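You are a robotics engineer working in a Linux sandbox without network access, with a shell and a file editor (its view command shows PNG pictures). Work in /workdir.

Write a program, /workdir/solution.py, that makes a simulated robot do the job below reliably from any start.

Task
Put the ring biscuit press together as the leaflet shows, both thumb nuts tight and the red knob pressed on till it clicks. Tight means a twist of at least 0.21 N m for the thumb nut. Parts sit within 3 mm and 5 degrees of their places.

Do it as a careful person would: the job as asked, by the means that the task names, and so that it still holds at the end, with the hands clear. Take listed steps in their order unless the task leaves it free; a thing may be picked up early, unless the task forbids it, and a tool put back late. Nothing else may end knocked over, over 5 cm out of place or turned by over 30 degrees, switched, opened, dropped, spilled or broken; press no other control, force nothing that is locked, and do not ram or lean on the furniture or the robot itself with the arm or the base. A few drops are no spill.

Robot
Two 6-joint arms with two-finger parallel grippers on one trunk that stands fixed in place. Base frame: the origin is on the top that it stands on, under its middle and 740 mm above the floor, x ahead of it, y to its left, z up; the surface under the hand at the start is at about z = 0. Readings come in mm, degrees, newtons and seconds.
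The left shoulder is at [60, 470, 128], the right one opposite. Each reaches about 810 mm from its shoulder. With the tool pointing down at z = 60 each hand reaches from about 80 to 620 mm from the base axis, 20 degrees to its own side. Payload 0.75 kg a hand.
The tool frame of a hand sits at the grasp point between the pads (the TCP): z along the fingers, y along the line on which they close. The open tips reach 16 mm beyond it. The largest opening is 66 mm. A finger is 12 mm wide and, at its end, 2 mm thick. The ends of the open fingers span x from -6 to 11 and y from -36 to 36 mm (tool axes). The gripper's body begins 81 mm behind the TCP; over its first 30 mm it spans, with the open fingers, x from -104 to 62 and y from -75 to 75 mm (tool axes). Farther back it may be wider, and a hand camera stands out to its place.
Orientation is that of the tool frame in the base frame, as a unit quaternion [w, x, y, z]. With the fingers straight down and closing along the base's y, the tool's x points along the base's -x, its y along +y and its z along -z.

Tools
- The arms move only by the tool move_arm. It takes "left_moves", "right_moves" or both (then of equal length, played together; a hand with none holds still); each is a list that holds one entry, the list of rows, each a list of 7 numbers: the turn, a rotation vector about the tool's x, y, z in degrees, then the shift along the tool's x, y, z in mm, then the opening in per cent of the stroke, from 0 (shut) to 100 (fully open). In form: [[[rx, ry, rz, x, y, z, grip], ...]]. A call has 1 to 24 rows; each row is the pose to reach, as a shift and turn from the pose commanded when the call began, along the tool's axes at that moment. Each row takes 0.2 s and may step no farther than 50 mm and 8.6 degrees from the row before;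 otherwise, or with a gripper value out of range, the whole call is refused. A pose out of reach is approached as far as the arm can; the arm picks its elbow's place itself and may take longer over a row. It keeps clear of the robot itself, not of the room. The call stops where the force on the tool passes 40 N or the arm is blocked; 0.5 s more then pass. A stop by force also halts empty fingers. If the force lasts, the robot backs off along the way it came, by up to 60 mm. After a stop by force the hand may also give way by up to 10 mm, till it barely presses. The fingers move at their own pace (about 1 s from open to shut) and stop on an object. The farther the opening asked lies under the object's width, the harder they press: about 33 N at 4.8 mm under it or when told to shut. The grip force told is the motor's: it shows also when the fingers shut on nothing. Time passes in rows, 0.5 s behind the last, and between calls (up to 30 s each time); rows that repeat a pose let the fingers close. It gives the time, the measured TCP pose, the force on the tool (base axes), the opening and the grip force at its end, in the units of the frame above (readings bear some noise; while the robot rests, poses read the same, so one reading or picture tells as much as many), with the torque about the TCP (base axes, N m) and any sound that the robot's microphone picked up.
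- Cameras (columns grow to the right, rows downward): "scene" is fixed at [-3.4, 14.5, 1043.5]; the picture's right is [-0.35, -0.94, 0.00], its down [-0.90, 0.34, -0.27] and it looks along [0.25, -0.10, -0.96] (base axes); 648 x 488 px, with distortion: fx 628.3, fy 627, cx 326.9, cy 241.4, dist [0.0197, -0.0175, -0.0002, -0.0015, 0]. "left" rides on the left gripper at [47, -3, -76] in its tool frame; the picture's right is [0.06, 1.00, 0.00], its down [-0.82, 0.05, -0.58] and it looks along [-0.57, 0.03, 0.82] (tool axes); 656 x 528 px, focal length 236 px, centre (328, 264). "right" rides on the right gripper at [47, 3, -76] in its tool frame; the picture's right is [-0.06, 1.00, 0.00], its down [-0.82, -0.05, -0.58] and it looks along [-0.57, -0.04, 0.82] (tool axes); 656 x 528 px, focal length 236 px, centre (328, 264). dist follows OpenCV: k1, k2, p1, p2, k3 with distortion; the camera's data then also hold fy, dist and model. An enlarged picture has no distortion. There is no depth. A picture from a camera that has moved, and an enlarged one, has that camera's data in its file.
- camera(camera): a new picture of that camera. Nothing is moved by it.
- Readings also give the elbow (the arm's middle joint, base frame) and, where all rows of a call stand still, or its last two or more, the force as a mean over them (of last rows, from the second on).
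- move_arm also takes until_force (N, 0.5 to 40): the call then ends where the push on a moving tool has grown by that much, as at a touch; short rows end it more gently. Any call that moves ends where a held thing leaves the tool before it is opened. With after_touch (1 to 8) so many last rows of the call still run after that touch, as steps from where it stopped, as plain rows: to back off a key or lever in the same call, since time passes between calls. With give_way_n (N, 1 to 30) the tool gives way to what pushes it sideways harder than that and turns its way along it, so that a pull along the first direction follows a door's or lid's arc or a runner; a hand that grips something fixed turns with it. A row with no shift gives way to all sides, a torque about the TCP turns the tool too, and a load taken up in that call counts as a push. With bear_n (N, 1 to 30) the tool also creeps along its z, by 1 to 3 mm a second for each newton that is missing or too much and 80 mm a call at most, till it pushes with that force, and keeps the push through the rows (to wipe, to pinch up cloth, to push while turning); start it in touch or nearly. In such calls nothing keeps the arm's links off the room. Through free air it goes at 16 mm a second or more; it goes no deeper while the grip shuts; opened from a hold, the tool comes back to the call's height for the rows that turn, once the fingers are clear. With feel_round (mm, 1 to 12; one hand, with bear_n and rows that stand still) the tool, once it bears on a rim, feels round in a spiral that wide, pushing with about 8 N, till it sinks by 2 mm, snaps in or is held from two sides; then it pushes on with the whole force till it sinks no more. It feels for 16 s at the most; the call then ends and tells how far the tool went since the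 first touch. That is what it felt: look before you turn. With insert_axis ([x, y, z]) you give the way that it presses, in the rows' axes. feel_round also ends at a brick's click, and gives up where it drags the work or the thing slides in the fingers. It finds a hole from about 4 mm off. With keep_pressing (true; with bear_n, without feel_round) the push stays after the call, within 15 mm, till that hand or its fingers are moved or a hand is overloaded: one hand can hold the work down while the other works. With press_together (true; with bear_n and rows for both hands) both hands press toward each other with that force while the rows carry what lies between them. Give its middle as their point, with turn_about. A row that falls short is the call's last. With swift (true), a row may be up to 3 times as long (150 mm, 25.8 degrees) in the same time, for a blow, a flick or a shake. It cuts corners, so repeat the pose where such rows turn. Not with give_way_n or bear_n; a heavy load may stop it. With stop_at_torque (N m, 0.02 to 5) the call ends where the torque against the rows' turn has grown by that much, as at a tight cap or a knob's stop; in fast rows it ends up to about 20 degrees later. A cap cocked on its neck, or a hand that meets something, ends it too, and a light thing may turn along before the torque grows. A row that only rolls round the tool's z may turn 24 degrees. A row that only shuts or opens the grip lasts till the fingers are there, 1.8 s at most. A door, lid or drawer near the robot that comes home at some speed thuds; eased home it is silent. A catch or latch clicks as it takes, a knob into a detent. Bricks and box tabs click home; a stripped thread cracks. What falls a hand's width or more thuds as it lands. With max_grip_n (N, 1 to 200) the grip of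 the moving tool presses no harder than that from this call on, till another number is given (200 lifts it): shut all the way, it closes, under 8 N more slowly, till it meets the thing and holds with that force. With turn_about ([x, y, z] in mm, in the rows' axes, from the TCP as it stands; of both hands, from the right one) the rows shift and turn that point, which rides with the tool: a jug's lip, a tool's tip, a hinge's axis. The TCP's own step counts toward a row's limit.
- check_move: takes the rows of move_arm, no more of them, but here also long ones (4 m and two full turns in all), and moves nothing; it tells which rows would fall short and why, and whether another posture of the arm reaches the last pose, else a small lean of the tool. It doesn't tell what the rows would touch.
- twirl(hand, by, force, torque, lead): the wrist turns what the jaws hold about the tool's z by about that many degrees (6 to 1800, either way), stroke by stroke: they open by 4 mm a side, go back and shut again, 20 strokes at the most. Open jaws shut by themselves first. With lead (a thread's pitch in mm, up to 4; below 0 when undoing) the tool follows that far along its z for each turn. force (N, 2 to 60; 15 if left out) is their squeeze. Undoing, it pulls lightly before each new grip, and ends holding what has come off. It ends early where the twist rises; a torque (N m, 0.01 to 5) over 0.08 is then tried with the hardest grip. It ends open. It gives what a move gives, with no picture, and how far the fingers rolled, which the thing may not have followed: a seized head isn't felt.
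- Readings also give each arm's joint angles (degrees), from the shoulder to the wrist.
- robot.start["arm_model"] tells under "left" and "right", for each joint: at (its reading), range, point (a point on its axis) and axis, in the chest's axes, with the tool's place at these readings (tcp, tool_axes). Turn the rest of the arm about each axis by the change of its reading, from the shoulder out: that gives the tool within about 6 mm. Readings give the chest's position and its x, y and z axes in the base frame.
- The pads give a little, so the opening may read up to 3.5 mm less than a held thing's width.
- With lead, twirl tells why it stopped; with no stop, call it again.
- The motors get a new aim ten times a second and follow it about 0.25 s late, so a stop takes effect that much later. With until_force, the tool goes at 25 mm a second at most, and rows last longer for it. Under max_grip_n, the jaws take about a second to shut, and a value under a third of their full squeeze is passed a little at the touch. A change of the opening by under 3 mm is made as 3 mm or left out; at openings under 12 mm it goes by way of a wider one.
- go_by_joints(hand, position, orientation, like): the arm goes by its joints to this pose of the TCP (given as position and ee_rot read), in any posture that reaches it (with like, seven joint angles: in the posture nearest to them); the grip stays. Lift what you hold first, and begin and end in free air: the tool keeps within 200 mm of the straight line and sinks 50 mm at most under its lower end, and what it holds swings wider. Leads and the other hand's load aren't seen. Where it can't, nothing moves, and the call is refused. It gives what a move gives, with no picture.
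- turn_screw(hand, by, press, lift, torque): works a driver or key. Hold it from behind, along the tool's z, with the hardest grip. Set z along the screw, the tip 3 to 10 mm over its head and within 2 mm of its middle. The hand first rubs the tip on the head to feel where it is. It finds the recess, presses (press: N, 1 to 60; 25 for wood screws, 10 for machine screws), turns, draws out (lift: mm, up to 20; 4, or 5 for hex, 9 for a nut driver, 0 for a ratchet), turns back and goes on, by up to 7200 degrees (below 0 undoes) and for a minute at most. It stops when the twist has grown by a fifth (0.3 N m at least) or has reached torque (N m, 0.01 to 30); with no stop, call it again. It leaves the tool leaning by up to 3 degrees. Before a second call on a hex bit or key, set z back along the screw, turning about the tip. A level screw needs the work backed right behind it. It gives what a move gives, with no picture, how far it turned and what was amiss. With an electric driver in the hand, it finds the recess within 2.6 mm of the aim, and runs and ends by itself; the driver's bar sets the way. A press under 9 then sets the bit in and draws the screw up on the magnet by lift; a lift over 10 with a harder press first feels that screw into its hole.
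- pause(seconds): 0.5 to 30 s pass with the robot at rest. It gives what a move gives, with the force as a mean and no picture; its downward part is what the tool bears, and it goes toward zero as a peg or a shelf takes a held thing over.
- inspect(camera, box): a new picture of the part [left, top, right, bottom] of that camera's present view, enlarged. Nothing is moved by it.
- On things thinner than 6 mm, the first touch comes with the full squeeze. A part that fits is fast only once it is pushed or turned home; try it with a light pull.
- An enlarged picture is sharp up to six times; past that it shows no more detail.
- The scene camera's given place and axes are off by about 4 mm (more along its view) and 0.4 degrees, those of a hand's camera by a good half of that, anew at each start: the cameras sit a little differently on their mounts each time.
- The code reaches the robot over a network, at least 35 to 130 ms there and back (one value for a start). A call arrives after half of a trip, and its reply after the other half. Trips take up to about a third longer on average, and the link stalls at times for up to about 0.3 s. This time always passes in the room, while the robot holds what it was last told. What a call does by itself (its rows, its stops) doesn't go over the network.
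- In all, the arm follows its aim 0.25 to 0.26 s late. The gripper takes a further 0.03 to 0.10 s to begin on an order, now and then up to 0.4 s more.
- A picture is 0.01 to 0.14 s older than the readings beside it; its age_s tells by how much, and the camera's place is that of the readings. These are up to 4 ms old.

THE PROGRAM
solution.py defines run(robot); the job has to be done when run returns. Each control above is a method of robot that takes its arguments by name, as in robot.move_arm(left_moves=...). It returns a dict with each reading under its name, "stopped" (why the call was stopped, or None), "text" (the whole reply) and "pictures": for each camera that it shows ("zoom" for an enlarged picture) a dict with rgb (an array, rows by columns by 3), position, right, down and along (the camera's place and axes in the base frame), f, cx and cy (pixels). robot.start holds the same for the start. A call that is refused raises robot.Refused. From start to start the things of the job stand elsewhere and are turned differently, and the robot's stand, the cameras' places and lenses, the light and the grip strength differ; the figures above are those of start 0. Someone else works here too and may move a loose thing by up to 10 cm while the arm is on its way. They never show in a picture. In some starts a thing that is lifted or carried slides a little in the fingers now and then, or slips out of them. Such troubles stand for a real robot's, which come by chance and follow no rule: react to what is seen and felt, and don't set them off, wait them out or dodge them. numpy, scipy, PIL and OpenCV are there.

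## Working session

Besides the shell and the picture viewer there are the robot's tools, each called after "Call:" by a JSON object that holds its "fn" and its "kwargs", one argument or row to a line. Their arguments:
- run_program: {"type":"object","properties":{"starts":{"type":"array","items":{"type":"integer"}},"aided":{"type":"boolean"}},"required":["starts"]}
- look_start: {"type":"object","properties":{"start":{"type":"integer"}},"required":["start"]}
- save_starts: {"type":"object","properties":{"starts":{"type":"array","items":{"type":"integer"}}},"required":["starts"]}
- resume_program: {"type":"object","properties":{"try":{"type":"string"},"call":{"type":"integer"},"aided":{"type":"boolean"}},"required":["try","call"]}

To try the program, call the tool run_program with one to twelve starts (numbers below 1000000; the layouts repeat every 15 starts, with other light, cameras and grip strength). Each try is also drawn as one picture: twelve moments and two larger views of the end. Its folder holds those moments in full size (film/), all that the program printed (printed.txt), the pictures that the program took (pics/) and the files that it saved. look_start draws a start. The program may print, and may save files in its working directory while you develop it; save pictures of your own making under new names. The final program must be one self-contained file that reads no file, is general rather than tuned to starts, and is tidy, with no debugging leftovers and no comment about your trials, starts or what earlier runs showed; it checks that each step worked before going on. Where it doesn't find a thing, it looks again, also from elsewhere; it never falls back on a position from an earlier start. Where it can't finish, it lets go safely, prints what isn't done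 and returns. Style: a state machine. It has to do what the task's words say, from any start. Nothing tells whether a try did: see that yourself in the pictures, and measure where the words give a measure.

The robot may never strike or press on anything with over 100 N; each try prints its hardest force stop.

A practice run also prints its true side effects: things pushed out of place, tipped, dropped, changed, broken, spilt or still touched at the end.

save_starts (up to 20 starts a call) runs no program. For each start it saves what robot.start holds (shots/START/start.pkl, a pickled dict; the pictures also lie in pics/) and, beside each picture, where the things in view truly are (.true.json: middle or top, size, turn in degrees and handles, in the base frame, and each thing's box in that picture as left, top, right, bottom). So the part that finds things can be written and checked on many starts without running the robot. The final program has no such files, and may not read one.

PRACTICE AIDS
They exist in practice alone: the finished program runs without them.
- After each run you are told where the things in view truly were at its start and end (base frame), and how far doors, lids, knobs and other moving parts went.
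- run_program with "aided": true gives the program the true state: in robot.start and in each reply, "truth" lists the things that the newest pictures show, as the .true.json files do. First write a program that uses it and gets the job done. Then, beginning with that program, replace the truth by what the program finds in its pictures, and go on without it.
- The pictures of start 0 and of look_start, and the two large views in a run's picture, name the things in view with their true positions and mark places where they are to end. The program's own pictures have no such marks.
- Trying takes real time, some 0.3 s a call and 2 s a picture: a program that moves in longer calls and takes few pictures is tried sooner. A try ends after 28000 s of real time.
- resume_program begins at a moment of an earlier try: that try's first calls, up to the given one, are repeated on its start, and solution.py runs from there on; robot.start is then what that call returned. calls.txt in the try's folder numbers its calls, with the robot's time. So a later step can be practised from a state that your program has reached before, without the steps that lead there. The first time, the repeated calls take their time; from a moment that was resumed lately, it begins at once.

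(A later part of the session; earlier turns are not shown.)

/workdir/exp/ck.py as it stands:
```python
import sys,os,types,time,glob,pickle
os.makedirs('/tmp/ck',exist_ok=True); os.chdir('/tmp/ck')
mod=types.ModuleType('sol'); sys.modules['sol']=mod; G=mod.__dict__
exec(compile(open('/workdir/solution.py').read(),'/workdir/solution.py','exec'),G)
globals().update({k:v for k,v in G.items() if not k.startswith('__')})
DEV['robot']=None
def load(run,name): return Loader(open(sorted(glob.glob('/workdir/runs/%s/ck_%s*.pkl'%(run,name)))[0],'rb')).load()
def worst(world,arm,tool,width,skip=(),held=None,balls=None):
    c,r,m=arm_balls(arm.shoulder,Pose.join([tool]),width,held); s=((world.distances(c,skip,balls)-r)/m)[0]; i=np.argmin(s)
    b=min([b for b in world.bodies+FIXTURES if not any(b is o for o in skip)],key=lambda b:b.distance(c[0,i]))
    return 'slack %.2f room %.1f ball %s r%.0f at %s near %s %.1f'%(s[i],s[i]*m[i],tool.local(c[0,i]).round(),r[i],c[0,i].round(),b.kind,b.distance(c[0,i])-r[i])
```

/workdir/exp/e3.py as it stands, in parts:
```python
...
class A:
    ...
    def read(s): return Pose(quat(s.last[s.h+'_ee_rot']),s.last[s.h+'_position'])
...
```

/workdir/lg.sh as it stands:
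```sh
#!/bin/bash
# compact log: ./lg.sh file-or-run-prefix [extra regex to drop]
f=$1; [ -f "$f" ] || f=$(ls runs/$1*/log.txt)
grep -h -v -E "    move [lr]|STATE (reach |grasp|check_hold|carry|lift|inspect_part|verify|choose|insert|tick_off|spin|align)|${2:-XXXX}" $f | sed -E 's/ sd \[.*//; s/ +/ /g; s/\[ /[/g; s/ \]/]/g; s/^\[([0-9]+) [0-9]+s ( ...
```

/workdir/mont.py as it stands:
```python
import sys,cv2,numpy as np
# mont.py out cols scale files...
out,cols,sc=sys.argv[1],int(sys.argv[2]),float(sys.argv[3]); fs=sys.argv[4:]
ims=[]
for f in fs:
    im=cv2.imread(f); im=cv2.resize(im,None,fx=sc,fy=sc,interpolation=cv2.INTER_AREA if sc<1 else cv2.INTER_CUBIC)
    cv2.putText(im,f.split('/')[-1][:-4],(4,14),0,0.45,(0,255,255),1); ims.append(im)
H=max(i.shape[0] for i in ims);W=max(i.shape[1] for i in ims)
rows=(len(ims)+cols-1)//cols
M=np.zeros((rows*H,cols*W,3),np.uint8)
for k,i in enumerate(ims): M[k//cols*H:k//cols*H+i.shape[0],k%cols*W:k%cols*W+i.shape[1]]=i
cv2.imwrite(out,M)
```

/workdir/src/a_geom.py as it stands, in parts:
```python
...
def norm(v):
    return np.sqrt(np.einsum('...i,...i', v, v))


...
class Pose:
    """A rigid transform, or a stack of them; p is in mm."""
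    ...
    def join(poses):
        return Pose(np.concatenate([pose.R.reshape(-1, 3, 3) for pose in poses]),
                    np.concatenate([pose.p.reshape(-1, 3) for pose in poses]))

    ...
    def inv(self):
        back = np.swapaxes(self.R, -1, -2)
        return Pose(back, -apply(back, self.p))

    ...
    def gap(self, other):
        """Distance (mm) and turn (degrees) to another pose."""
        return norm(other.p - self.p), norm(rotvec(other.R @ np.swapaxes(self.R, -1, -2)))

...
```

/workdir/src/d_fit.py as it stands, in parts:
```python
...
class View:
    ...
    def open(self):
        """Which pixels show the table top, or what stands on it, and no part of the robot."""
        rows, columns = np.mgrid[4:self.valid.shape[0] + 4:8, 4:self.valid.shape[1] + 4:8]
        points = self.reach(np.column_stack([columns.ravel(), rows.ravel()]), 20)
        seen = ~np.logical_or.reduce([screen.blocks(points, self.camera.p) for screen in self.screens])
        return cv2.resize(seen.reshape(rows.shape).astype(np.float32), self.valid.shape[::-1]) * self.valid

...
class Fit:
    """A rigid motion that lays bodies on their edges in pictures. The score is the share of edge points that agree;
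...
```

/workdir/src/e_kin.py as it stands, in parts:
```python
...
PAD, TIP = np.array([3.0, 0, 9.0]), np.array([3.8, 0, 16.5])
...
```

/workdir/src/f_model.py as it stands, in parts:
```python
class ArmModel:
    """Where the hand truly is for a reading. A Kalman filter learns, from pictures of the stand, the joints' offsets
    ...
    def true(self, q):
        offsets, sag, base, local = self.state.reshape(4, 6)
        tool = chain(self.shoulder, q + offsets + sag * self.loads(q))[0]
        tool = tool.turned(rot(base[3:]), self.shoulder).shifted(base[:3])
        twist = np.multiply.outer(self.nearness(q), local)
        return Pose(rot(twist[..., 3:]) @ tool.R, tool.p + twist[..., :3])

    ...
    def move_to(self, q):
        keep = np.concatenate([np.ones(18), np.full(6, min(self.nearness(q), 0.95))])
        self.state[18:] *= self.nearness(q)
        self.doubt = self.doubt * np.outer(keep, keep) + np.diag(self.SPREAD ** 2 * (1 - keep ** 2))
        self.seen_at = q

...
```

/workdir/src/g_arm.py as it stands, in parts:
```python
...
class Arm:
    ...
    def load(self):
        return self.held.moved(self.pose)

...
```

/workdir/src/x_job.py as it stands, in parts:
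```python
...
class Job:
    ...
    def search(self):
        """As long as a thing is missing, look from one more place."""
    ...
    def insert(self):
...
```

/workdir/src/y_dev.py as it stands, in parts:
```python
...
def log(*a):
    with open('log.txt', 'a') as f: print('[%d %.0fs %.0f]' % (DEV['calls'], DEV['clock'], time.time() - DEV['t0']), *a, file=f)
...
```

```bash
cd /workdir && W=230 ./lg.sh 021_start31 "XXX" | awk '$1>=97' | grep -v "_stand \[" | head -75; grep -E "^\[(9[89]|10[0-9]) " runs/021_start31/log.txt | grep move | cut -c1-170
```

```text
97 548 fit f023_align_cup ['right', 'left'] score 0.68 n 453 shift [0.1 0.15 -0.36] turn [-0.43 1.11 -0.02]
97 548 truth [261.0, -42.0, 103.0] tilt 1 yaw -10.0 mine-truth [18.71 -8.49 -0.06] tilt 2.0
97 548 in hand: pad [0.68 -1.37 24.69] axis [-0 -0.01 -1]
101 559 gate 14 offset [0.24 0.47 0] height 8.9 True
106 568 fit f025_verify_cup ['right', 'left'] score 0.36 n 525 shift [0.56 -1.04 0.72] turn [-0.68 0.42 0]
106 568 truth [258.0, -43.0, 90.0] tilt 16 yaw -12.0 mine-truth [18.72 -10.35 -6.78] tilt 0.8
106 568 fit f025_verify_cup ['right', 'left'] score 0.80 n 505 shift [0.69 1.43 3.09] turn [16.26 0.57 0]
106 568 truth [258.0, -43.0, 90.0] tilt 16 yaw -12.0 mine-truth [18.85 -7.89 -0.41] tilt 16.3
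106 575 plan cup [277 -51 90] tilt 16 right seat cost 2.5 pad [0 0 26] lean 52 pick q [41 16 119 92 57 -136] put q [83 21 101 -60 65 113] at [276.16 -52.32 71]
109 592 fit f028_inspect_part_cup ['right'] score 0.84 n 369 shift [-1.1 -1.57 0.52] turn [-0.04 -0.45 -0.13]
109 592 truth [258.0, -43.0, 90.0] tilt 16 yaw -12.0 mine-truth [17.75 -9.46 0.11] tilt 16.2
109 592 weigh cup [276 -52 90] tilt 16 q 0.00 g -1.2
109 593 find cup None
109 593 TROUBLE inspect_part the cup is not where it seemed to be
109 593 STATE recover ('cup', 0)
109 593 STATE survey ('cup', 0)
128 628 weigh leaflet [554 -33 130] tilt 0 q 0.62 g 10.0
128 629 weigh board [266 -284 3] tilt 0 q 0.88 g 12.1
128 630 weigh board [276 215 5] tilt 0 q 0.89 g 8.8
128 631 weigh knob [289 -366 23] tilt 1 q 0.80 g 6.2
128 631 weigh bridge [266 218 15] tilt 2 q 0.87 g 10.2
128 632 weigh plunger [441 -194 50] tilt 55 q 0.65 g 4.7
128 632 weigh sleeve [350 229 50] tilt 1 q 0.84 g 6.3
128 632 weigh sleeve [352 288 51] tilt 5 q 0.70 g 3.5
128 633 weigh die [210 -367 23] tilt 2 q 0.71 g 7.0
128 633 weigh nut [392 90 9] tilt 3 q 0.72 g 5.6
128 633 weigh nut [400 190 7] tilt 2 q 0.69 g 5.1
128 634 weigh barrel [365 -291 51] tilt 1 q 0.65 g 5.4
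128 635 find cup None
128 635 world: stand [276 -52 100] tilt 0; dish [276 -52 28] tilt 0 (e20 t0); yoke [276 -52 80] tilt 1 (e21 t0); knob [289 -367 24] tilt 1 (e21 t0); bridge [266 219 15] tilt 2 (e18 t0); plunger [441 -194 50] tilt 55 (e23 t56); sle
128 636 STATE search ('cup', 0)
139 667 weigh leaflet [560 -37 142] tilt 1 q 0.57 g 2.1
139 668 weigh board [268 -286 4] tilt 0 q 0.87 g 4.6
139 668 weigh board [276 213 4] tilt 0 q 0.90 g 7.0
139 668 weigh knob [291 -369 25] tilt 1 q 0.69 g 2.2
139 668 weigh bridge [268 217 14] tilt 1 q 0.84 g 8.3
139 668 weigh plunger [441 -194 50] tilt 55 q 0.63 g 0.6
139 669 weigh sleeve [351 227 50] tilt 1 q 0.85 g 3.2
139 669 weigh sleeve [351 287 51] tilt 2 q 0.78 g 3.1
139 669 weigh die [211 -370 24] tilt 1 q 0.73 g 2.9
139 669 weigh nut [392 90 9] tilt 3 q 0.73 g 2.2
139 669 weigh nut [400 190 8] tilt 1 q 0.75 g 2.2
139 669 weigh barrel [366 -294 53] tilt 0 q 0.56 g 1.9
139 670 find cup None
139 670 world: stand [276 -52 100] tilt 0; dish [276 -52 28] tilt 0 (e20 t0); yoke [276 -52 80] tilt 1 (e21 t0); knob [291 -369 25] tilt 1 (e24 t0); bridge [268 217 14] tilt 1 (e20 t0); plunger [441 -193 50] tilt 55 (e22 t56); sle
139 670 STATE search ('cup', 0)
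151 702 weigh leaflet [569 -45 134] tilt 0 q 0.27 g 1.2
151 703 weigh board [268 -287 4] tilt 0 q 0.88 g 8.9
151 703 weigh board [276 213 3] tilt 0 q 0.76 g 2.8
151 703 weigh knob [289 -367 24] tilt 1 q 0.70 g 4.4
151 703 weigh bridge [266 218 14] tilt 1 q 0.81 g 3.9
151 704 weigh plunger [441 -193 50] tilt 54 q 0.67 g 1.1
151 704 weigh sleeve [350 229 50] tilt 1 q 0.80 g 2.9
151 704 weigh sleeve [351 287 51] tilt 2 q 0.00 g 0.0
151 704 weigh die [211 -370 24] tilt 0 q 0.73 g 5.5
151 705 weigh nut [392 90 9] tilt 3 q 0.74 g 2.2
151 705 weigh nut [400 191 8] tilt 1 q 0.64 g 1.5
151 705 weigh barrel [364 -292 51] tilt 0 q 0.75 g 5.7
151 708 find cup None
151 708 world: stand [276 -52 100] tilt 0; dish [276 -52 28] tilt 0 (e20 t0); yoke [276 -52 80] tilt 1 (e21 t0); knob [289 -367 24] tilt 1 (e21 t0); bridge [266 218 15] tilt 1 (e18 t0); plunger [440 -193 51] tilt 54 (e22 t56); sle
151 708 STATE search ('cup', 0)
163 744 weigh leaflet [570 -45 134] tilt 0 q 0.34 g 2.5
163 744 weigh board [268 -287 4] tilt 0 q 0.88 g 4.6
163 744 weigh board [276 213 3] tilt 0 q 0.79 g 5.3
163 744 weigh knob [291 -369 25] tilt 1 q 0.70 g 2.2
163 744 weigh bridge [266 218 15] tilt 2 q 0.78 g 3.7
163 745 weigh plunger [440 -193 51] tilt 54 q 0.63 g 0.6
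163 745 weigh sleeve [352 229 50] tilt 1 q 0.84 g 3.5
163 745 weigh sleeve [352 290 50] tilt 0 q 0.86 g 3.7
163 745 weigh die [211 -370 24] tilt 0 q 0.73 g 2.9
163 745 weigh nut [393 91 8] tilt 2 q 0.77 g 4.8
163 745 weigh nut [400 192 8] tilt 1 q 0.73 g 2.2
163 746 weigh barrel [366 -294 53] tilt 0 q 0.55 g 1.8
163 747 find cup None
163 747 world: stand [276 -52 100] tilt 0; dish [276 -52 28] tilt 0 (e20 t0); yoke [276 -52 80] tilt 1 (e21 t0); knob [291 -369 25] tilt 1 (e24 t0); bridge [266 219 15] tilt 2 (e18 t0); plunger [440 -193 51] tilt 54 (e22 t56); sle
[98 203s 554]    move r 1 to [277.21 -50.55 115.69] err [ 0.84 -0.92 -6.84] [-0.7   0.02  0.23] F [3.5 7.  0.1] w 54.0
[99 204s 555]    move r 1 to [277.21 -50.55 114.19] err [-0.5  -0.53 -2.65] [-0.18  0.25  0.07] F [-0.2 -0.2 -4.3] w 54.0
[100 205s 557]    move r 1 to [277.21 -50.55 113.19] err [ 0.12  0.01 -0.73] [0.01 0.14 0.23] F [ 1.3  2.8 -3.1] w 54.0
[101 207s 559]    move r 3 to [277.21 -50.55 102.69] err [ 1.47 -1.62  1.92] [ 0.06 -0.26 -0.28] F [1.2 0.1 6.2] w 53.8
[102 208s 561]    move r 2 to [276.98 -51.02  93.69] err [ 1.52 -1.16 10.77] [ 0.82 -0.54 -0.53] F [ 0.6 -1.  15.5] w 53.8
[104 210s 564]    move r 3 to [277.85 -53.13 147.05] err [-0.46 -2.31  1.77] [ 0.2  -0.11 -0.25] F [-0.1 -0.9 -3.3] w 63.8
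[107 224s 587]    move r 19 to [288.84 -99.87 122.  ] err [2.73 0.63 9.3 ] [ 0.47 -0.6  -0.4 ] F [1.8 0.1 1.8] w 63.8
```

```bash
cd /workdir && W=200 ./lg.sh 021_start32 "find |weigh" | grep -v "_stand \[" | sed -n '/plan cup/,$p' | head -70;  grep -E "^\[(1[0-3][0-9]) " runs/021_start32/log.txt | grep move | cut -c1-170 | tail -22
```

```text
73 456 plan cup [203 -244 20] tilt 1 right seat cost 1.2 pad [0 0 24.5] lean 0 pick q [58 -4 133 -1 51 16] put q [62 38 56 0 86 -107] at [315.71 -3.12 71]
76 466 fit f019_inspect_part_cup ['right'] score 0.63 n 858 shift [0.47 2.94 1.2] turn [0.08 0.98 -0.01]
76 466 truth [197.0, -240.0, 20.0] tilt 0 yaw -90.0 mine-truth [6.72 -1.09 0.96] tilt 0.8
82 482 fit f020_check_hold_cup ['right'] score 0.58 n 790 shift [-1.49 0.08 0.36] turn [-0.13 -0.14 0.05]
82 482 truth [195.0, -239.0, 69.0] tilt 1 yaw -90.0 mine-truth [6.6 -1.3 1.7] tilt 0.9
82 482 in hand: pad [0.38 -1.07 22.84] axis [0 0 -1]
90 521 fit f021_align_cup ['right', 'left'] score 0.74 n 452 shift [0.15 -0.77 -1.2] turn [0.66 0.09 -0.06]
90 521 truth [306.0, -4.0, 97.0] tilt 1 yaw 154.0 mine-truth [5.34 -2.53 -0.32] tilt 0.8
90 522 in hand: pad [-0.4 -0.97 24.04] axis [-0.01 0 -1]
93 529 gate 14 offset [0.16 0.12 0] height 8.3 True
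98 538 fit f023_verify_cup ['right', 'left'] score 0.80 n 518 shift [0.22 -0.1 -0.21] turn [0.32 0.24 0]
98 538 truth [310.0, -1.0, 83.0] tilt 0 yaw 155.0 mine-truth [5.93 -2.22 -0.71] tilt 0.4
98 538 placed [0.15 0.08 70.79] tilt 0.4
98 539 plan die [200 -314 25] tilt 1 right seat cost 0.5 pad [-0 0 27] lean 30 pick q [21 -14 149 36 55 -122] put q [64 19 92 -12 40 23] at [315.71 -3.12 74.5]
102 556 fit f026_inspect_part_die ['right'] score 0.66 n 479 shift [4.1 0.23 -1.07] turn [0.37 0.71 -0.01]
102 556 truth [197.0, -310.0, 23.0] tilt 0 yaw -90.0 mine-truth [7.37 -3.42 0.89] tilt 0.5
108 571 fit f027_check_hold_die ['right'] score 0.58 n 472 shift [-0.98 -0.62 -0.39] turn [0.28 -0.34 -0.1]
108 571 truth [197.0, -309.0, 74.0] tilt 1 yaw -91.0 mine-truth [6.88 -3.55 0.28] tilt 0.9
108 571 in hand: pad [1.29 -1.16 27.38] axis [-0.5 0 -0.87]
115 605 fit f028_align_die ['right', 'left'] score 0.72 n 319 shift [-0.27 -0.44 0.19] turn [-0.01 0.16 0.05]
115 605 truth [311.0, -2.0, 115.0] tilt 1 yaw -161.0 mine-truth [6.27 -1.95 -0.02] tilt 1.1
115 605 in hand: pad [1.8 -1.06 27.2] axis [-0.5 0 -0.86]
119 621 gate 19.5 offset [0.32 -0.09 0] height 13.4 True
124 633 fit f030_verify_die ['right', 'left'] score 0.62 n 145 shift [0.98 -0.18 0.34] turn [0.12 -0.63 0]
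124 633 truth [312.0, -1.0, 90.0] tilt 0 yaw -161.0 mine-truth [4.69 -2.31 -0.16] tilt 0.6
124 633 placed [0.95 0.65 74.85] tilt 0.6
124 635 plan barrel [360 -149 52] tilt 1 right seat cost 0.2 pad [0 0 66] lean 23 pick q [47 8 111 1 38 -5] put q [53 30 64 21 79 -73] at [315.71 -3.12 79]
127 644 fit f033_inspect_part_barrel ['right'] score 0.67 n 372 shift [-0.47 0.99 -0.16] turn [0.75 0.22 0]
127 644 truth [353.0, -146.0, 52.0] tilt 0 yaw 155.0 mine-truth [6.38 -1.86 0.14] tilt 0.3
133 661 fit f034_check_hold_barrel ['right'] score 0.42 n 361 shift [-1.42 -0.58 0.53] turn [0.74 0.8 -0.04]
133 661 truth [350.0, -145.0, 72.0] tilt 1 yaw 152.0 mine-truth [6.5 -2.21 26.41] tilt 1.2
133 661 fit f034_check_hold_barrel ['right'] score 0.36 n 370 shift [-2.51 -2.45 3.88] turn [3.12 -0.73 -0.05]
133 661 truth [350.0, -145.0, 72.0] tilt 1 yaw 152.0 mine-truth [6 -3.16 29.75] tilt 3.0
133 661 in hand: pad [2.1 -0.74 65.66] axis [-0.38 -0.01 -0.92]
138 706 fit f035_align_barrel ['right', 'left'] score 0.39 n 375 shift [-1.09 1.4 2.6] turn [-14.77 -8.37 -0.21]
138 706 truth [314.0, -9.0, 139.0] tilt 18 yaw -136.0 mine-truth [1.07 5.7 28.91] tilt 16.7
138 707 fit f035_align_barrel ['right', 'left'] score 0.30 n 380 shift [-2 5.88 -3.4] turn [-22.46 -10.38 -0.3]
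138 707 truth [314.0, -9.0, 139.0] tilt 18 yaw -136.0 mine-truth [0.8 7.54 24.22] tilt 24.4
138 707 in hand: pad [1.15 -0.92 62.66] axis [-0.64 -0.03 -0.77]
143 760 fit f037_align_barrel ['right', 'left'] score 0.47 n 232 shift [0.64 0.3 -3.11] turn [-9.58 3.58 -0.37]
143 760 truth [319.0, -10.0, 140.0] tilt 10 yaw 149.0 mine-truth [6.25 2.67 24.87] tilt 9.5
143 760 fit f037_align_barrel ['right', 'left'] score 0.47 n 236 shift [0.73 0.38 -4.35] turn [-9.99 3.8 -0.44]
143 760 truth [319.0, -10.0, 140.0] tilt 10 yaw 149.0 mine-truth [6.26 2.62 23.67] tilt 9.9
143 761 in hand: pad [0.07 -0.91 65.66] axis [-0.75 0.03 -0.66]
150 802 TROUBLE insert it has left the fingers
150 802 STATE recover ('barrel', 0)
151 807 STATE survey ('barrel', 0)
170 855 world: stand [316 -3 100] tilt 0; dish [316 -3 28] tilt 0 (e6 t0); yoke [316 -3 80] tilt 0 (e6 t0); cup [318 -3 82] tilt 0 (e6 t0); die [317 -3 90] tilt 1 (e5 t0); knob [442 -239 14] tilt 179 
170 856 STATE search ('barrel', 0)
170 860 plan barrel [402 149 21] tilt 88 left seat cost 2.8 pad [-0 0 44] lean 75 pick q [-51 28 91 19 61 88] put q [-40 40 77 -76 85 117] at [315.71 -3.12 79]
173 880 fit f043_inspect_part_barrel ['left'] score 0.76 n 206 shift [0.27 -1.88 -2.24] turn [-0.63 1.06 -1.26]
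173 880 truth [397.0, 149.0, 20.0] tilt 90 yaw 121.0 mine-truth [5.09 -1.61 -1.23] tilt 89.6
179 891 fit f044_check_hold_barrel ['left'] score 0.82 n 165 shift [-0.76 -0.47 0.03] turn [0.03 -0.06 0.04]
179 891 truth [395.0, 150.0, 64.0] tilt 90 yaw 119.0 mine-truth [4.85 -1.45 -0.9] tilt 90.1
179 892 in hand: pad [-0.54 -0.01 42.91] axis [-0.97 0 -0.26]
183 914 fit f045_align_barrel ['left', 'right'] score 0.65 n 342 shift [0 -0.09 -0.58] turn [0.05 0.1 0]
183 914 truth [312.0, 1.0, 158.0] tilt 1 yaw 60.0 mine-truth [4.83 -2.27 -0.41] tilt 0.9
183 914 in hand: pad [-0.62 -0.07 43.48] axis [-0.97 0.01 -0.26]
187 932 gate 25 offset [1.69 0.19 0] height 21.7 False
190 939 fit f047_align_barrel ['left', 'right'] score 0.67 n 352 shift [0.14 0.26 0.51] turn [-0.18 -0.11 -0]
190 939 truth [312.0, 0.0, 150.0] tilt 1 yaw 60.0 mine-truth [5.22 -2.13 0.47] tilt 0.3
190 939 in hand: pad [-0.33 -0.01 42.97] axis [-0.97 0 -0.26]
195 969 gate 25 offset [1.27 -0.72 0] height 21.7 False
198 975 fit f049_align_barrel ['left', 'right'] score 0.68 n 348 shift [0.08 0.11 0.1] turn [-0.04 0.02 -0]
198 975 truth [311.0, -2.0, 151.0] tilt 1 yaw 60.0 mine-truth [5.05 -1.31 0.51] tilt 0.3
198 975 in hand: pad [-0.2 0.01 42.87] axis [-0.97 0 -0.26]
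204 1006 gate 25 offset [0.9 -1.47 0] height 21.3 False
207 1012 fit f051_align_barrel ['left', 'right'] score 0.67 n 352 shift [-0.01 0.01 0.13] turn [0.05 -0.14 -0]
207 1012 truth [310.0, -3.0, 151.0] tilt 1 yaw 60.0 mine-truth [5.8 -1.26 -0.1] tilt 0.2
207 1012 in hand: pad [-0.2 0.03 42.73] axis [-0.97 0 -0.26]
[100 206s 552]    move r 42 to [ 211.33 -334.81   80.76] err [-0.11 -0.22  0.15] [ 0.43 -0.86 -0.4 ] F [ 0.  -0.1  1.8] w 27.6
[103 210s 561]    move r 3 to [ 210.23 -324.13   57.64] err [0.65 0.38 0.18] [ 0.44  0.01 -0.04] F [ 0.7 -1.3  3.4] w 27.6
[104 211s 563]    move r 3 to [ 205.05 -314.61   38.5 ] err [0.27 0.14 0.64] [-0.29 -0.07 -0.04] F [ 0.3 -0.2  2.5] w 27.6
[105 212s 564]    move r 1 to [ 204.35 -313.32   35.89] err [0.38 0.1  0.26] [-0.24  0.07 -0.19] F [ 1.2 -0.8  3.3] w 27.6
[107 215s 569]    move r 7 to [ 204.55 -311.83   85.88] err [-0.45  0.74  0.88] [ 0.59 -0.31  0.26] F [ 0.6  1.6 -4.6] w 10.6
[110 223s 582]    move l 24 to [290.04 419.74 290.52] err [-1.25  5.5   2.68] [-0.06 -0.91  0.19] F [ 5.4 -0.5  3.1] w 66.0
[112 230s 593]    move r 25 to [317.44  -2.94 133.38] err [ 0.35 -1.66 -6.48] [-1.13 -0.23 -0.49] F [-2.5 -5.   0.3] w 10.6
[113 236s 601]    move l 22 to [196.21  66.37 214.98] err [-5.7  -6.48 -0.6 ] [-0.42 -0.97 -0.7 ] F [ 0.4 -0.9  3.6] w 66.0
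[116 238s 608]    move r 1 to [318.02  -2.59 127.2 ] err [ 0.46 -0.68 -5.1 ] [-0.68  0.03  0.13] F [1.6 5.1 0.6] w 10.6
[117 239s 609]    move r 1 to [318.02  -2.59 125.7 ] err [ 0.13  0.11 -2.29] [-0.18  0.29 -0.21] F [2.6 7.8 0.1] w 10.6
[118 241s 612]    move r 3 to [318.02  -2.59 114.2 ] err [0.91 0.44 4.62] [ 0.37 -0.39 -0.18] F [0.2 2.  4.9] w 10.6
[119 246s 621]    move r 22 to [318.02  -2.59 114.2 ] err [ 0.62 -0.55  0.91] [ 0.18 -0.11  0.07] F [ 0.2  0.9 -0.9] w 10.6
[120 247s 623]    move r 2 to [317.71  -2.5   99.7 ] err [1.78 0.08 3.5 ] [ 0.38 -0.31  0.09] F [1.4 1.4 1.7] w 10.6
[122 250s 628]    move r 3 to [305.14 -19.38 142.12] err [ 1.88 -0.2  -0.26] [ 0.07 -0.31 -0.14] F [ 3.1  5.1 -0.8] w 19.6
[125 256s 641]    move r 9 to [ 347.21 -162.96  120.55] err [-0.39  1.13  4.96] [ 0.9  -0.26 -0.06] F [ 0.9  1.3 -0.4] w 55.7
[128 260s 649]    move r 3 to [ 353.16 -155.4    97.2 ] err [0.69 0.18 4.76] [ 0.46 -0.61 -0.02] F [-0.7  0.5  1.7] w 55.7
[129 261s 651]    move r 3 to [ 358.58 -148.83   76.91] err [ 0.66 -1.06  0.69] [-0.16 -0.13 -0.09] F [-2.  -1.5  0.9] w 55.7
[130 262s 652]    move r 1 to [ 359.32 -147.94   74.14] err [0.48 0.34 0.37] [ 0.15  0.02 -0.03] F [-1.  -1.3  1. ] w 55.7
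[132 266s 659]    move r 7 to [ 359.54 -147.16  124.32] err [-0.81  0.65 -4.49] [-0.38  0.46  0.29] F [ 0.6  0.7 -5.4] w 38.9
[134 272s 675]    move r 19 to [315.18  -0.96 181.66] err [-0.92  0.62  4.15] [ 0.54 -0.09  0.27] F [-5.4 -7.7 -1. ] w 38.9
[136 280s 700]    move l 28 to [386.59 118.07 235.58] err [ 1.46  1.08 -0.62] [-0.21 -0.36  0.07] F [ 8.5 -4.3  2.4] w 66.0
[139 289s 730]    move r 17 to [317.16  -2.88 178.66] err [ 7.93 -0.68  9.09] [ 0.41 -1.82  0.14] F [ 5.   2.  13.3] w 38.9
```

```bash
cd /workdir && for r in 020_start7 020_start8 020_start12 020_start14 021_start30 021_start31 021_start32 021_start33; do echo "== $r"; python - $r <<'EOF'
import re,sys,numpy as np
L=open('/workdir/runs/%s/log.txt'%sys.argv[1]).read().split('\n'); out=[]
for l in L:
    m=re.search(r'plan (\w+) .*pad \[(.*?)\]',l)
    if m: out.append('\n  %s %.0f:'%(m[1],float(m[2].split()[2])))
    m=re.search(r'in hand: pad \[(.*?)\]',l)
    if m: out.append(' (%.0f,%.0f)'%(np.hypot(*map(float,m[1].split()[:2])),float(m[1].split()[2])))
    m=re.search(r'fit f\d+_(check_hold|align)_(?!stand)\w+ .* score ([\d.]+)',l)
    if m and float(m[2])<0.56: out.append(' s'+m[2])
    if 'left the tool' in l and 'STOPPED' in l: out.append(' LEFT '+re.search(r'row \d+',l)[0]+' '+l.split(']')[0])
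    if re.search('gate .* False',l): out.append(' x')
print(''.join(out).replace('\n ',' |')[:1100])
EOF
done; grep -B12 "STOPPED.*left the tool" runs/020_start8/log.txt | head -14 | cut -c1-170
```

```text
== 020_start7
 | dish 17: (1,18) (1,18) | yoke 11: (0,9) (1,8) x (1,9) | cup 24: (1,24) (2,24) | die 27: (2,26) (2,26) | barrel 66: (1,66) (2,65) x (2,65) | plunger 85: (1,86) (2,84) | sleeve 68: (0,68) (1,67) | sleeve 68: (0,68) (1,67) x (1,67) | bridge 11: (0,11) (1,11) | nut 12: s0.48 s0.48 (1,13) (0,14) | nut 12: s0.52 s0.53 (1,14) (1,14) | knob 21: (1,20) (1,20)
== 020_start8
 | dish 17: (1,18) (1,18) | yoke 11: (0,12) LEFT row 24 [59 116s 572 | yoke 11: (0,11) s0.53 s0.52 (1,9) x (1,10) | cup 24: (1,23) | cup 24: (1,24) (2,24) | die 27: (1,28) (2,27) | barrel 66: (1,66) (1,66) x (1,66) | plunger 85: (3,85) (2,88) | sleeve 68: (1,68) (1,68) | sleeve 68: (0,66) (1,66) | bridge 12: (0,12) (1,11) | nut 12: (3,12) (3,12) | nut 12: (2,12) (2,12) LEFT row 7 [417 782s 2099
== 020_start12
 | dish 17: (0,18) (0,18) | yoke 11: (1,11) (1,9) | cup 24: (0,24) LEFT row 6 [86 166s 711 | cup 24: (0,23) (0,23) | die 27: (0,27) (1,27) | barrel 66: (0,65) (1,66) | plunger 85: (0,85) (1,85) | sleeve 68: (0,69) (2,68) x (2,69) x (2,69) x (2,69) | sleeve 68: | sleeve 68: (1,68) (1,68) | bridge 11: (1,11) (2,12) | nut 12: (2,14) (1,15) | nut 12: (2,12) (2,14) | knob 21: (0,21) (0,21)
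== 020_start14
 | dish 17: (1,18) (1,18) | bridge 11: (8,10) | yoke 11: (15,11) (15,11) | cup 24: (0,24) (0,24) | die 27: (1,26) (2,26) | barrel 66: (0,65) (1,65) | plunger 85: (0,86) (1,85) | sleeve 68: | sleeve 68: (1,68) (1,68) | sleeve 68: (1,67) (1,67) | bridge 12: (0,11) (1,11) x (1,10) | nut 12: (0,12) (1,13) | nut 12: s0.55 (0,12) (2,14) | knob 21: s0.47 s0.47 (0,21) (1,21)
== 021_start30
 | plunger 75: (0,76) | dish 17: (0,16) (0,27) | yoke 11: (1,11) (1,10) x (1,11) | cup 24: (1,24) (1,24) | die 27: (0,28) (0,28) | barrel 66: (1,66) (1,66) | plunger 85: (1,88) (2,86) | sleeve 68: (1,67) (2,67) | sleeve 68: (1,67) (1,66) | bridge 11: (1,11) (1,12) x (1,12) | nut 12: s0.52 s0.52 (1,12) (1,14) | nut 12: s0.55 s0.54 (2,13) (2,13) | knob 21: (0,20) (0,20)
== 021_start31
 | dish 17: (2,18) (2,18) | yoke 11: (0,12) s0.53 (1,10) x (1,11) | cup 24: (2,24) (2,25) | cup 26:
== 021_start32
 | dish 17: (2,17) (2,17) | yoke 11: (1,10) (0,8) | cup 24: (1,23) (1,24) | die 27: (2,27) (2,27) | barrel 66: s0.42 s0.36 (2,66) s0.39 s0.30 (1,63) s0.47 s0.47 (1,66) | barrel 44: (1,43) (1,43) x (0,43) x (0,43) x (0,43) x (0,43) x | barrel 66: (0,65) (0,66) x (0,66) x (0,65) x (0,65) x (0,65) x | barrel 66: (0,66) (0,66) x (0,65) x (1,65) x (1,66) x (1,65) x | barrel 66: (0,65) (0,65) x (0,65) x (0,65) x (0,65) x (0,65) x | barrel 66: (0,65) (1,68) x (1,68) x (1,68) x (1,67) x (1,66) x | barrel 66: (0,65) (0,66) x (0,65) x (0,64) x (0,63) x (0,62) x
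== 021_start33
 | dish 17: (0,17) (0,17) | yoke 11: (17,12) (16,12) | cup 24: (0,25) (1,24) | die 27: (1,26) (2,26) | barrel 66: (0,67) (0,66) | plunger 85: (0,84) (1,83) | sleeve 68: (1,68) (2,67) | sleeve 68: (1,68) (1,68) | bridge 11: (1,13) (1,12) | nut 12: (1,12) (2,14) | nut 12: (0,13) (2,14) | knob 21: s0.47 s0.46 (0,21) (0,21)
[51 100s 538]    move l 3 to [248.38 366.87  43.28] err [ 1.8  -1.53  0.98] [-0.64 -0.62 -0.05] F [ 0.3 -0.8  3.4] w 66.1
[52 102s 540]    move l 3 to [245.57 369.8   21.66] err [-0.42 -0.93  0.25] [-0.26 -0.01 -0.21] F [-0.3 -0.8  3.4] w 66.1
[53 103s 542]    move l 1 to [245.19 370.2   18.71] err [-0.52 -0.7  -0.25] [-0.26 -0.01 -0.31] F [-0.2 -1.7  3.2] w 66.1
[54 104s 545] STATE lift ('yoke', 0)
[55 105s 548]    move l 1 to [245.06 370.01  24.35] err [-0.38  0.11 -0.77] [0.46 0.19 0.44] F [ 1.5  0.1 -6.5] w 57.4
[56 106s 550]    move l 1 to [249.89 367.31  26.58] err [-0.22 -0.22  0.51] [-0.13  0.04 -0.  ] F [-4.8  2.7 -1.8] w 57.4
[57 108s 554]    move l 7 to [249.67 367.09  77.09] err [-0.02  0.72  0.26] [ 0.3   0.26 -0.22] F [ 0.7 -0.8 -5.6] w 57.4
[57 108s 554] STATE check_hold ('yoke', 0)
[58 108s 558]   fit f014_check_hold_yoke ['left'] score 0.73 n 423 shift [ 0.02  0.25 -1.25] turn [-0.54 -0.14 -0.23] sd [0.12 0.11 0.14 0.45 0.35 0.09]
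[58 108s 558]       truth [247.0, 370.0, 70.0] tilt 4 yaw 144.0 mine-truth [ 3.37 -2.08  0.33] tilt 4.6
[58 108s 558]   in hand: pad [ 0.21 -0.18 11.93] axis [ 0.26  0.01 -0.96]
[58 108s 558] STATE carry ('yoke', 0)
[59 116s 572] STOPPED stopped in row 24 (left hand): the held thing left the tool; the commanded pose is now the measured one
--
```

```bash
cd /workdir && W=200 ./lg.sh 021_start30 "find |weigh" | grep -v "_stand \[" | sed -n '/plan dish/,/plan yoke/p'; grep -E "^\[(5[0-9]|6[0-9]) " runs/021_start30/log.txt | grep move | cut -c1-170; grep -E "^(13[0-9]) " runs/021_start32/moves.txt | sed -E 's/left_position.*right_force/ right_force/; s/right_joint angles.*chest axes.*\]\]//' | cut -c1-260;  python mont.py view/m.png 2 0.9 runs/021_start32/f034_check_hold_barrel.jpg runs/021_start32/f035_align_barrel.jpg
```

```text
37 333 plan dish [243 -217 17] tilt 0 right seat cost 2.4 pad [0 0 17] lean 52 pick q [86 12 135 -63 62 143] put q [45 28 104 83 33 -111] at [364.08 -13.72 19]
42 353 fit f009_inspect_part_dish ['right'] score 0.84 n 426 shift [-1.77 -4.7 -4.7] turn [-1.26 0.17 0]
42 353 truth [232.0, -221.0, 17.0] tilt 0 yaw -88.0 mine-truth [9.12 -0.76 -4.51] tilt 0.8
48 365 fit f010_check_hold_dish ['right'] score 0.75 n 408 shift [0.21 0.01 0.69] turn [0.15 0.16 -0]
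48 365 truth [231.0, -221.0, 69.0] tilt 1 yaw -87.0 mine-truth [9.26 0.03 -4.12] tilt 0.5
48 365 in hand: pad [-0.4 -0.04 16.49] axis [-0.79 -0 -0.61]
54 397 fit f011_align_dish ['right', 'left'] score 0.80 n 281 shift [-0.03 -0.22 -10.32] turn [1.73 -0.21 -0]
54 397 truth [353.0, -12.0, 35.0] tilt 2 yaw 13.0 mine-truth [10.68 3.03 -0.45] tilt 2.0
54 397 in hand: pad [0.19 -0.07 26.8] axis [-0.77 0 -0.63]
59 409 gate 4 offset [0 0 0] height 0.2 True
63 417 fit f013_verify_dish ['right', 'left'] score 0.82 n 248 shift [-0.06 0.34 -0.01] turn [0.1 -0.14 0]
63 417 truth [353.0, -16.0, 28.0] tilt 0 yaw 13.0 mine-truth [11.02 2.62 -0.01] tilt 0.2
63 417 placed [-0.05 0.36 18.99] tilt 0.2
63 419 plan yoke [219 261 12] tilt 1 left seat cost 7.4 pad [-0 0 11.33] lean 30 pick q [-60 16 117 9 76 14] put q [-68 36 67 30 66 105] at [364.08 -13.72 75]
[50 110s 382]    move r 36 to [364.11 -14.12  51.49] err [-0.47  0.99 -4.46] [-0.36  0.28  0.  ] F [-4.2 -6.   0.9] w 47.0
[52 117s 392]    move l 26 to [224.84 -10.39 145.18] err [-6.15 -5.04  2.7 ] [-0.79 -1.47 -0.59] F [ 0.5 -1.8  3. ] w 65.9
[55 121s 402]    move r 1 to [364.15 -13.54  55.8 ] err [ 0.1  -0.55 -2.36] [-0.37  0.09 -0.47] F [ 0.1 -0.4 -4.1] w 47.0
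[56 122s 404]    move r 1 to [364.15 -13.54  54.3 ] err [-0.96  0.92  1.63] [ 0.15 -0.21  0.2 ] F [-3.6 -3.3  0.8] w 47.0
[57 123s 405]    move r 1 to [364.15 -13.54  53.3 ] err [0.28 1.14 2.99] [ 0.63 -0.19  0.22] F [1.3 0.9 1.6] w 47.0
[58 124s 407]    move r 1 to [364.15 -13.54  52.8 ] err [-0.28 -0.44 -0.73] [-0.15 -0.13  0.24] F [ 1.7 -0.4  2.2] w 47.0
[59 125s 409]    move r 3 to [364.15 -13.54  42.8 ] err [-0.42  0.6   3.23] [0.02 0.17 0.04] F [ 1.7 -1.   4.9] w 47.0
[61 128s 413]    move r 6 to [362.19 -48.38  72.8 ] err [-1.03  0.76 -0.16] [0.03 0.21 0.26] F [ 4.7  4.8 -2.1] w 58.0
[64 137s 426]    move l 21 to [224.06 236.74  62.27] err [-3.12 -4.08 -1.01] [ 0.14 -0.5  -1.22] F [ 3.1 -4.5 -1.6] w 65.9
[67 140s 431]    move l 3 to [220.96 254.15  41.05] err [ 0.19 -0.51 -1.31] [-0.59 -0.09 -0.31] F [ 0.5 -2.8  0.5] w 65.9
[68 141s 433]    move l 3 to [218.91 265.16  22.12] err [ 0.12 -1.41  2.53] [-0.45 -0.39 -0.1 ] F [-0.4 -1.3  2.1] w 65.9
[69 142s 434]    move l 1 to [218.63 266.67  19.54] err [ 0.31 -0.64  0.26] [0.02 0.08 0.2 ] F [ 0.8 -1.6  3. ] w 65.9
130 grasp {} [2] clock: 262.3 |  right_force: [-1.0, -1.3, 1.0] | right_ft_torque: [-0.14, 0.05, 0.0] | right_grip_width: 55.7 | right_grasp_force: 0.1 | 
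131 grasp {} [1] clock: 263.6 |  right_force: [0.4, 1.5, -0.1] | right_ft_torque: [0.0, -0.06, 0.01] | right_grip_width: 39.1 | right_grasp_force: 32.7 | 
132 lift {} [8] clock: 265.8 |  right_force: [0.6, 0.7, -5.4] | right_ft_torque: [0.13, -0.02, 0.01] | right_grip_width: 38.9 | right_grasp_force: 32.0 | 
134 carry {} [20] clock: 272.3 |  right_force: [-5.4, -7.7, -1.0] | right_ft_torque: [0.01, 0.06, -0.05] | right_grip_width: 38.9 | right_grasp_force: 31.4 | 
135 carry {} [24] clock: 279.0 |  right_force: [-3.3, -5.5, 0.2] | right_ft_torque: [-0.07, 0.07, -0.01] | right_grip_width: 38.9 | right_grasp_force: 32.0 | 
136 carry {} [5] clock: 280.5 |  right_force: [-3.4, -3.9, 0.1] | right_ft_torque: [-0.06, 0.07, 0.04] | right_grip_width: 38.9 | right_grasp_force: 32.5 | 
139 carry {} [18] clock: 289.1 |  right_force: [5.0, 2.0, 13.3] | right_ft_torque: [-0.19, -0.12, -0.07] | right_grip_width: 38.9 | right_grasp_force: 32.1 | 
```

View /workdir/view/m.png

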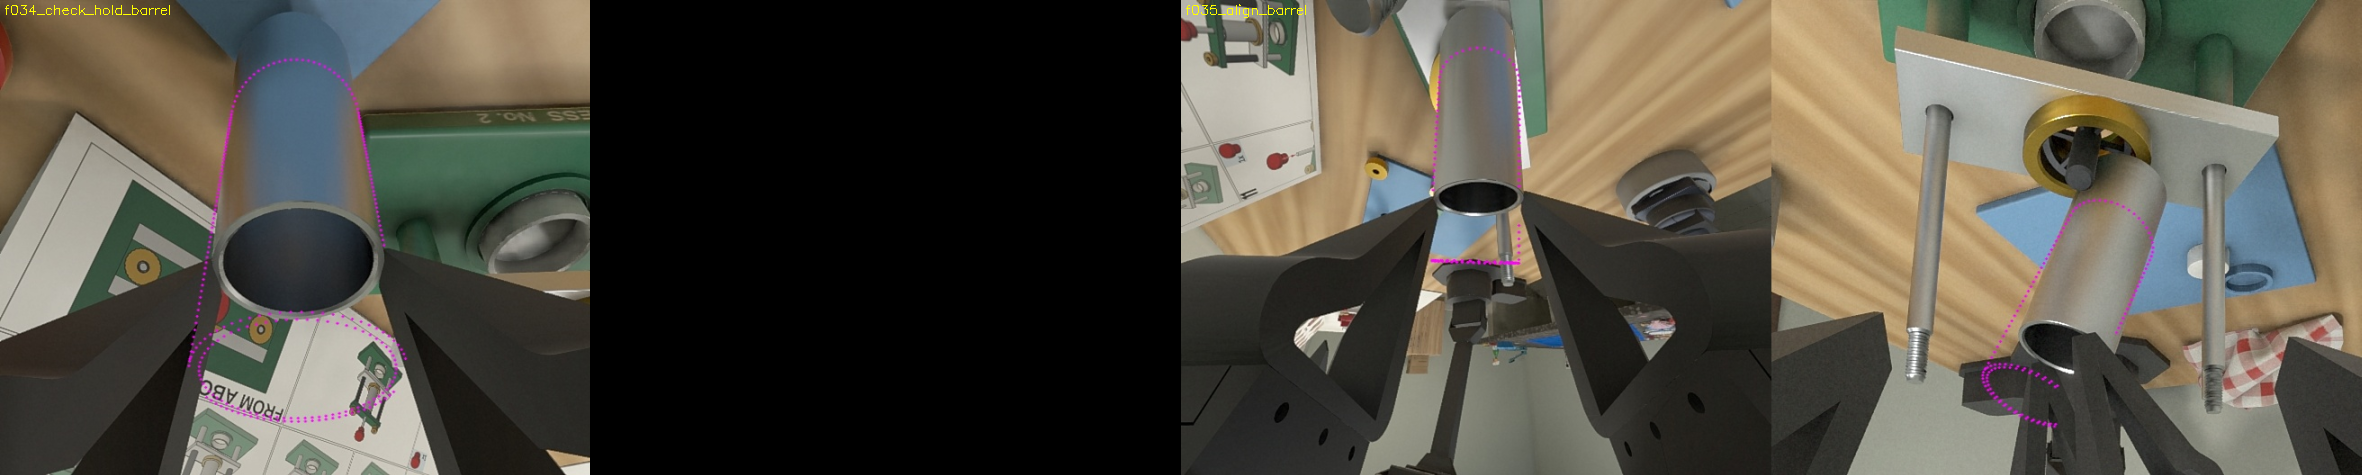

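```bash
cd /workdir && for r in 020_start7 020_start8 020_start12 020_start14 021_start30 021_start31 021_start32 021_start33; do python - $r <<'EOF'
import re,sys,json,numpy as np
r=sys.argv[1]; n=int(r.split('start')[1])%15
sys.path.insert(0,'/workdir/exp')
import pickle
W=[(k,p+R@np.array([0,0,0])) for k,R,p in pickle.load(open(f'/workdir/worlds/{n}.pkl','rb'))]
L=open('/workdir/runs/%s/log.txt'%r).read().split('\n'); out=[]
for a,b in zip(L,L[1:]):
    m=re.search(r'fit f\d+_inspect_part_(\w+) .* score ([\d.]+) n \d+ shift \[(.*?)\]',a); t=re.search(r'truth \[(.*?)\] tilt (\d+)',b)
    if m and t:
        c=np.array(eval(t[1])); d=min(np.hypot(*(p-c)[:2]) for k,p in W if k==m[1])
        s=np.array(m[3].split(),float)
        if (d>6 and int(t[2])<10) or float(m[2])<0.55 or np.linalg.norm(s)>12: out.append('%s%s s%s moved %.0f shift %.0f t%s'%(a.split()[0],m[1],m[2],d,np.linalg.norm(s),t[2]))
print(r,out)
EOF
done; W=170 ./lg.sh 020_start14 "_stand \[|weigh" | sed -n '/plan sleeve/,/plan bridge/p' | head -12
```

```text
020_start7 []
020_start8 ['[28dish s0.29 moved 0 shift 4 t0', '[136cup s0.71 moved 114 shift 1 t0']
020_start12 ['[28dish s0.38 moved 0 shift 6 t0', '[110cup s0.60 moved 17 shift 2 t0', '[414nut s0.27 moved 6 shift 1 t49']
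020_start14 ['[28dish s0.36 moved 0 shift 7 t0', '[169barrel s0.73 moved 0 shift 12 t0', '[278bridge s0.86 moved 438 shift 1 t0', '[373nut s0.52 moved 0 shift 3 t0', '[432knob s0.38 moved 16 shift 1 t98']
021_start30 ['[183plunger s0.81 moved 243 shift 2 t0', '[308nut s0.53 moved 0 shift 3 t0']
021_start31 ['[25dish s0.75 moved 0 shift 14 t0']
021_start32 ['[231barrel s0.73 moved 319 shift 1 t0', '[288barrel s0.67 moved 318 shift 1 t0', '[341barrel s0.64 moved 318 shift 1 t0', '[408barrel s0.58 moved 319 shift 1 t0', '[477barrel s0.70 moved 318 shift 1 t0']
021_start33 ['[20dish s0.76 moved 0 shift 17 t0', '[403knob s0.41 moved 15 shift 3 t66']
214 1320 plan sleeve [367 267 51] tilt 4 left seat cost 0.8 pad [0 0 68] lean 45 pick q [-12 2 129 -59 51 118] put q [-78 28 74 45 62 -79] at [304.4 -42.65 85]
219 1344 fit f057_inspect_part_sleeve ['left'] score 0.84 n 176 shift [-1.61 -0.59 0.35] turn [-1.57 3.52 -0.03]
219 1344 truth [368.0, 267.0, 51.0] tilt 0 yaw -95.0 mine-truth [-2.61 -1.07 -0.01] tilt 0.5
219 1346 find sleeve sleeve [366 265 50] tilt 180 q 0.80 g 2.8 left
220 1350 fit f058_inspect_part_sleeve ['left'] score 0.84 n 179 shift [-0.02 0.44 0.59] turn [-0.88 0.12 -0]
220 1350 truth [368.0, 267.0, 51.0] tilt 0 yaw -95.0 mine-truth [-2.52 -1.26 -0.02] tilt 179.4
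220 1350 plan sleeve [365 266 51] tilt 179 left seat cost 0.8 pad [0 0 68] lean 45 pick q [-11 4 127 -58 55 116] put q [-78 28 74 45 62 -79] at [304.4 -42.65 85]
223 1359 fit f060_inspect_part_sleeve ['left'] score 0.83 n 179 shift [0.08 0.03 0.02] turn [0.02 0.01 -0]
223 1359 truth [368.0, 267.0, 51.0] tilt 0 yaw -95.0 mine-truth [-2.44 -1.23 -0.01] tilt 179.4
223 1361 find sleeve sleeve [366 265 50] tilt 180 q 0.80 g 2.8 left
229 1378 fit f061_check_hold_sleeve ['left'] score 0.85 n 189 shift [0.12 0.62 0.28] turn [0.88 0.39 0]
229 1378 truth [369.0, 269.0, 103.0] tilt 0 yaw -94.0 mine-truth [-2.32 -0.51 0.7] tilt 0.2
```

```bash
cd /workdir && export OMP_NUM_THREADS=1 OPENBLAS_NUM_THREADS=1 && cat > exp/replay_model.py <<'EOF'
import sys; sys.path.insert(0,'/workdir/exp')
from ck import *
def loadall(f):
    out=[]
    with open(f,'rb') as h:
        while True:
            try: out.append(pickle.load(h))
            except EOFError: return out
D={r:loadall(r+'/model.pkl') for r in sorted(glob.glob('/workdir/runs/02[0-9]_start*')) if os.path.exists(r+'/model.pkl') and not r.endswith('020_start8')}
base=ArmModel.SPREAD.copy()
def test(name,sp):
    ArmModel.SPREAD=sp; E=[]
    for r,rec in D.items():
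        M={}; cnt=Counter()
        for sh,q,R,p,piv,doubt in rec:
            m=M.setdefault(sh[1],ArmModel(sh)); m.move_to(q); T=Pose(R,p); pred=m.true(q)
            far=m.seen_prev if hasattr(m,'seen_prev') else None
            if far is not None and min(norm(q-f) for f in far)>15: E.append((cnt[sh[1]],*(pred(PAD)-T(PAD)),pred.gap(T)[1]))
            m.seen_prev=(far or [])+[q]; cnt[sh[1]]+=1
            fit=Fit(pred@T.inv(),0.8,100,doubt,piv); G['_learn'](m,q,fit)
    E=np.array(E); e=norm(E[:,1:4]); a=E[:,0]<=1; 
    print('%-28s first: rms %.1f max %.1f (z %.1f) ang %.1f | later: rms %.1f max %.1f (z %.1f) ang %.2f n %d %d'%(name,np.sqrt((e[a]**2).mean()),e[a].max(),E[a,3].std(),E[a,4].mean(),np.sqrt((e[~a]**2).mean()),e[~a].max(),E[~a,3].std(),E[~a,4].mean(),a.sum(),(~a).sum()))
def mod(**k):
    s=base.copy()
    for key,v in k.items():
        i=dict(j=slice(0,3),w=slice(3,6),sag=slice(6,12),b=slice(12,15),br=slice(15,18),l=slice(18,21),lr=slice(21,24))[key]; s[i]=v
    return s
test('base',base)
for b in ((8,8,2),(8,8,4),(12,12,2)): test('b%s'%(b,),mod(b=b))
for j in (0.3,0.5,1.2): test('j%s'%j,mod(b=(9,9,2),j=j))
for w in (1,1.5,3): test('w%s'%w,mod(b=(9,9,2),w=w))
for sag in ((0,.25,.25,.5,.5,0),(0,1,1,2,2,0),(0,1,1,1,1,0),(0,.5,.5,2,2,0)): test('sag%s'%(sag,),mod(b=(9,9,2),sag=sag))
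for br in (0.1,0.6): test('br%s'%br,mod(b=(9,9,2),br=br))
for l,lr in ((1.5,0.4),(0.4,0.1),(1.5,0.2)): test('l%s %s'%(l,lr),mod(b=(9,9,2),l=l,lr=lr))
EOF
python exp/replay_model.py
```

```text
base                         first: rms 9.2 max 19.3 (z 5.4) ang 0.9 | later: rms 1.4 max 4.6 (z 0.7) ang 0.23 n 14 155
b(8, 8, 2)                   first: rms 8.4 max 20.4 (z 4.2) ang 0.9 | later: rms 1.3 max 4.5 (z 0.6) ang 0.23 n 14 155
b(8, 8, 4)                   first: rms 8.5 max 20.4 (z 4.2) ang 0.9 | later: rms 1.3 max 4.5 (z 0.6) ang 0.23 n 14 155
b(12, 12, 2)                 first: rms 8.4 max 21.0 (z 3.7) ang 0.9 | later: rms 1.3 max 4.5 (z 0.6) ang 0.23 n 14 155
j0.3                         first: rms 7.6 max 16.3 (z 2.8) ang 0.8 | later: rms 1.3 max 4.9 (z 0.7) ang 0.23 n 14 155
j0.5                         first: rms 7.9 max 17.8 (z 3.3) ang 0.9 | later: rms 1.3 max 4.6 (z 0.7) ang 0.23 n 14 155
j1.2                         first: rms 9.2 max 24.5 (z 4.7) ang 0.9 | later: rms 1.3 max 4.5 (z 0.6) ang 0.23 n 14 155
w1                           first: rms 12.4 max 34.5 (z 5.9) ang 1.2 | later: rms 1.4 max 4.5 (z 0.6) ang 0.25 n 14 155
w1.5                         first: rms 9.6 max 25.6 (z 4.6) ang 1.0 | later: rms 1.3 max 4.5 (z 0.6) ang 0.23 n 14 155
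w3                           first: rms 7.5 max 16.0 (z 3.6) ang 0.8 | later: rms 1.3 max 4.5 (z 0.6) ang 0.23 n 14 155
sag(0, 0.25, 0.25, 0.5, 0.5, 0) first: rms 8.3 max 20.4 (z 3.8) ang 0.9 | later: rms 1.3 max 4.4 (z 0.6) ang 0.22 n 14 155
sag(0, 1, 1, 2, 2, 0)        first: rms 8.7 max 21.1 (z 4.7) ang 1.0 | later: rms 1.4 max 4.9 (z 0.7) ang 0.23 n 14 155
sag(0, 1, 1, 1, 1, 0)        first: rms 8.7 max 21.2 (z 4.4) ang 0.9 | later: rms 1.3 max 4.7 (z 0.7) ang 0.23 n 14 155
sag(0, 0.5, 0.5, 2, 2, 0)    first: rms 8.4 max 20.6 (z 4.3) ang 1.0 | later: rms 1.4 max 4.9 (z 0.6) ang 0.23 n 14 155
br0.1                        first: rms 8.2 max 20.1 (z 3.9) ang 0.9 | later: rms 1.4 max 5.4 (z 0.7) ang 0.24 n 14 155
br0.6                        first: rms 9.0 max 22.1 (z 4.4) ang 0.9 | later: rms 1.3 max 4.3 (z 0.6) ang 0.23 n 14 155
l1.5 0.4                     first: rms 8.4 max 20.4 (z 4.0) ang 0.9 | later: rms 1.4 max 4.9 (z 0.6) ang 0.24 n 14 155
l0.4 0.1                     first: rms 8.4 max 20.6 (z 4.0) ang 0.9 | later: rms 1.4 max 4.2 (z 0.7) ang 0.23 n 14 155
l1.5 0.2                     first: rms 8.4 max 20.6 (z 4.0) ang 0.9 | later: rms 1.4 max 4.7 (z 0.7) ang 0.23 n 14 155
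```

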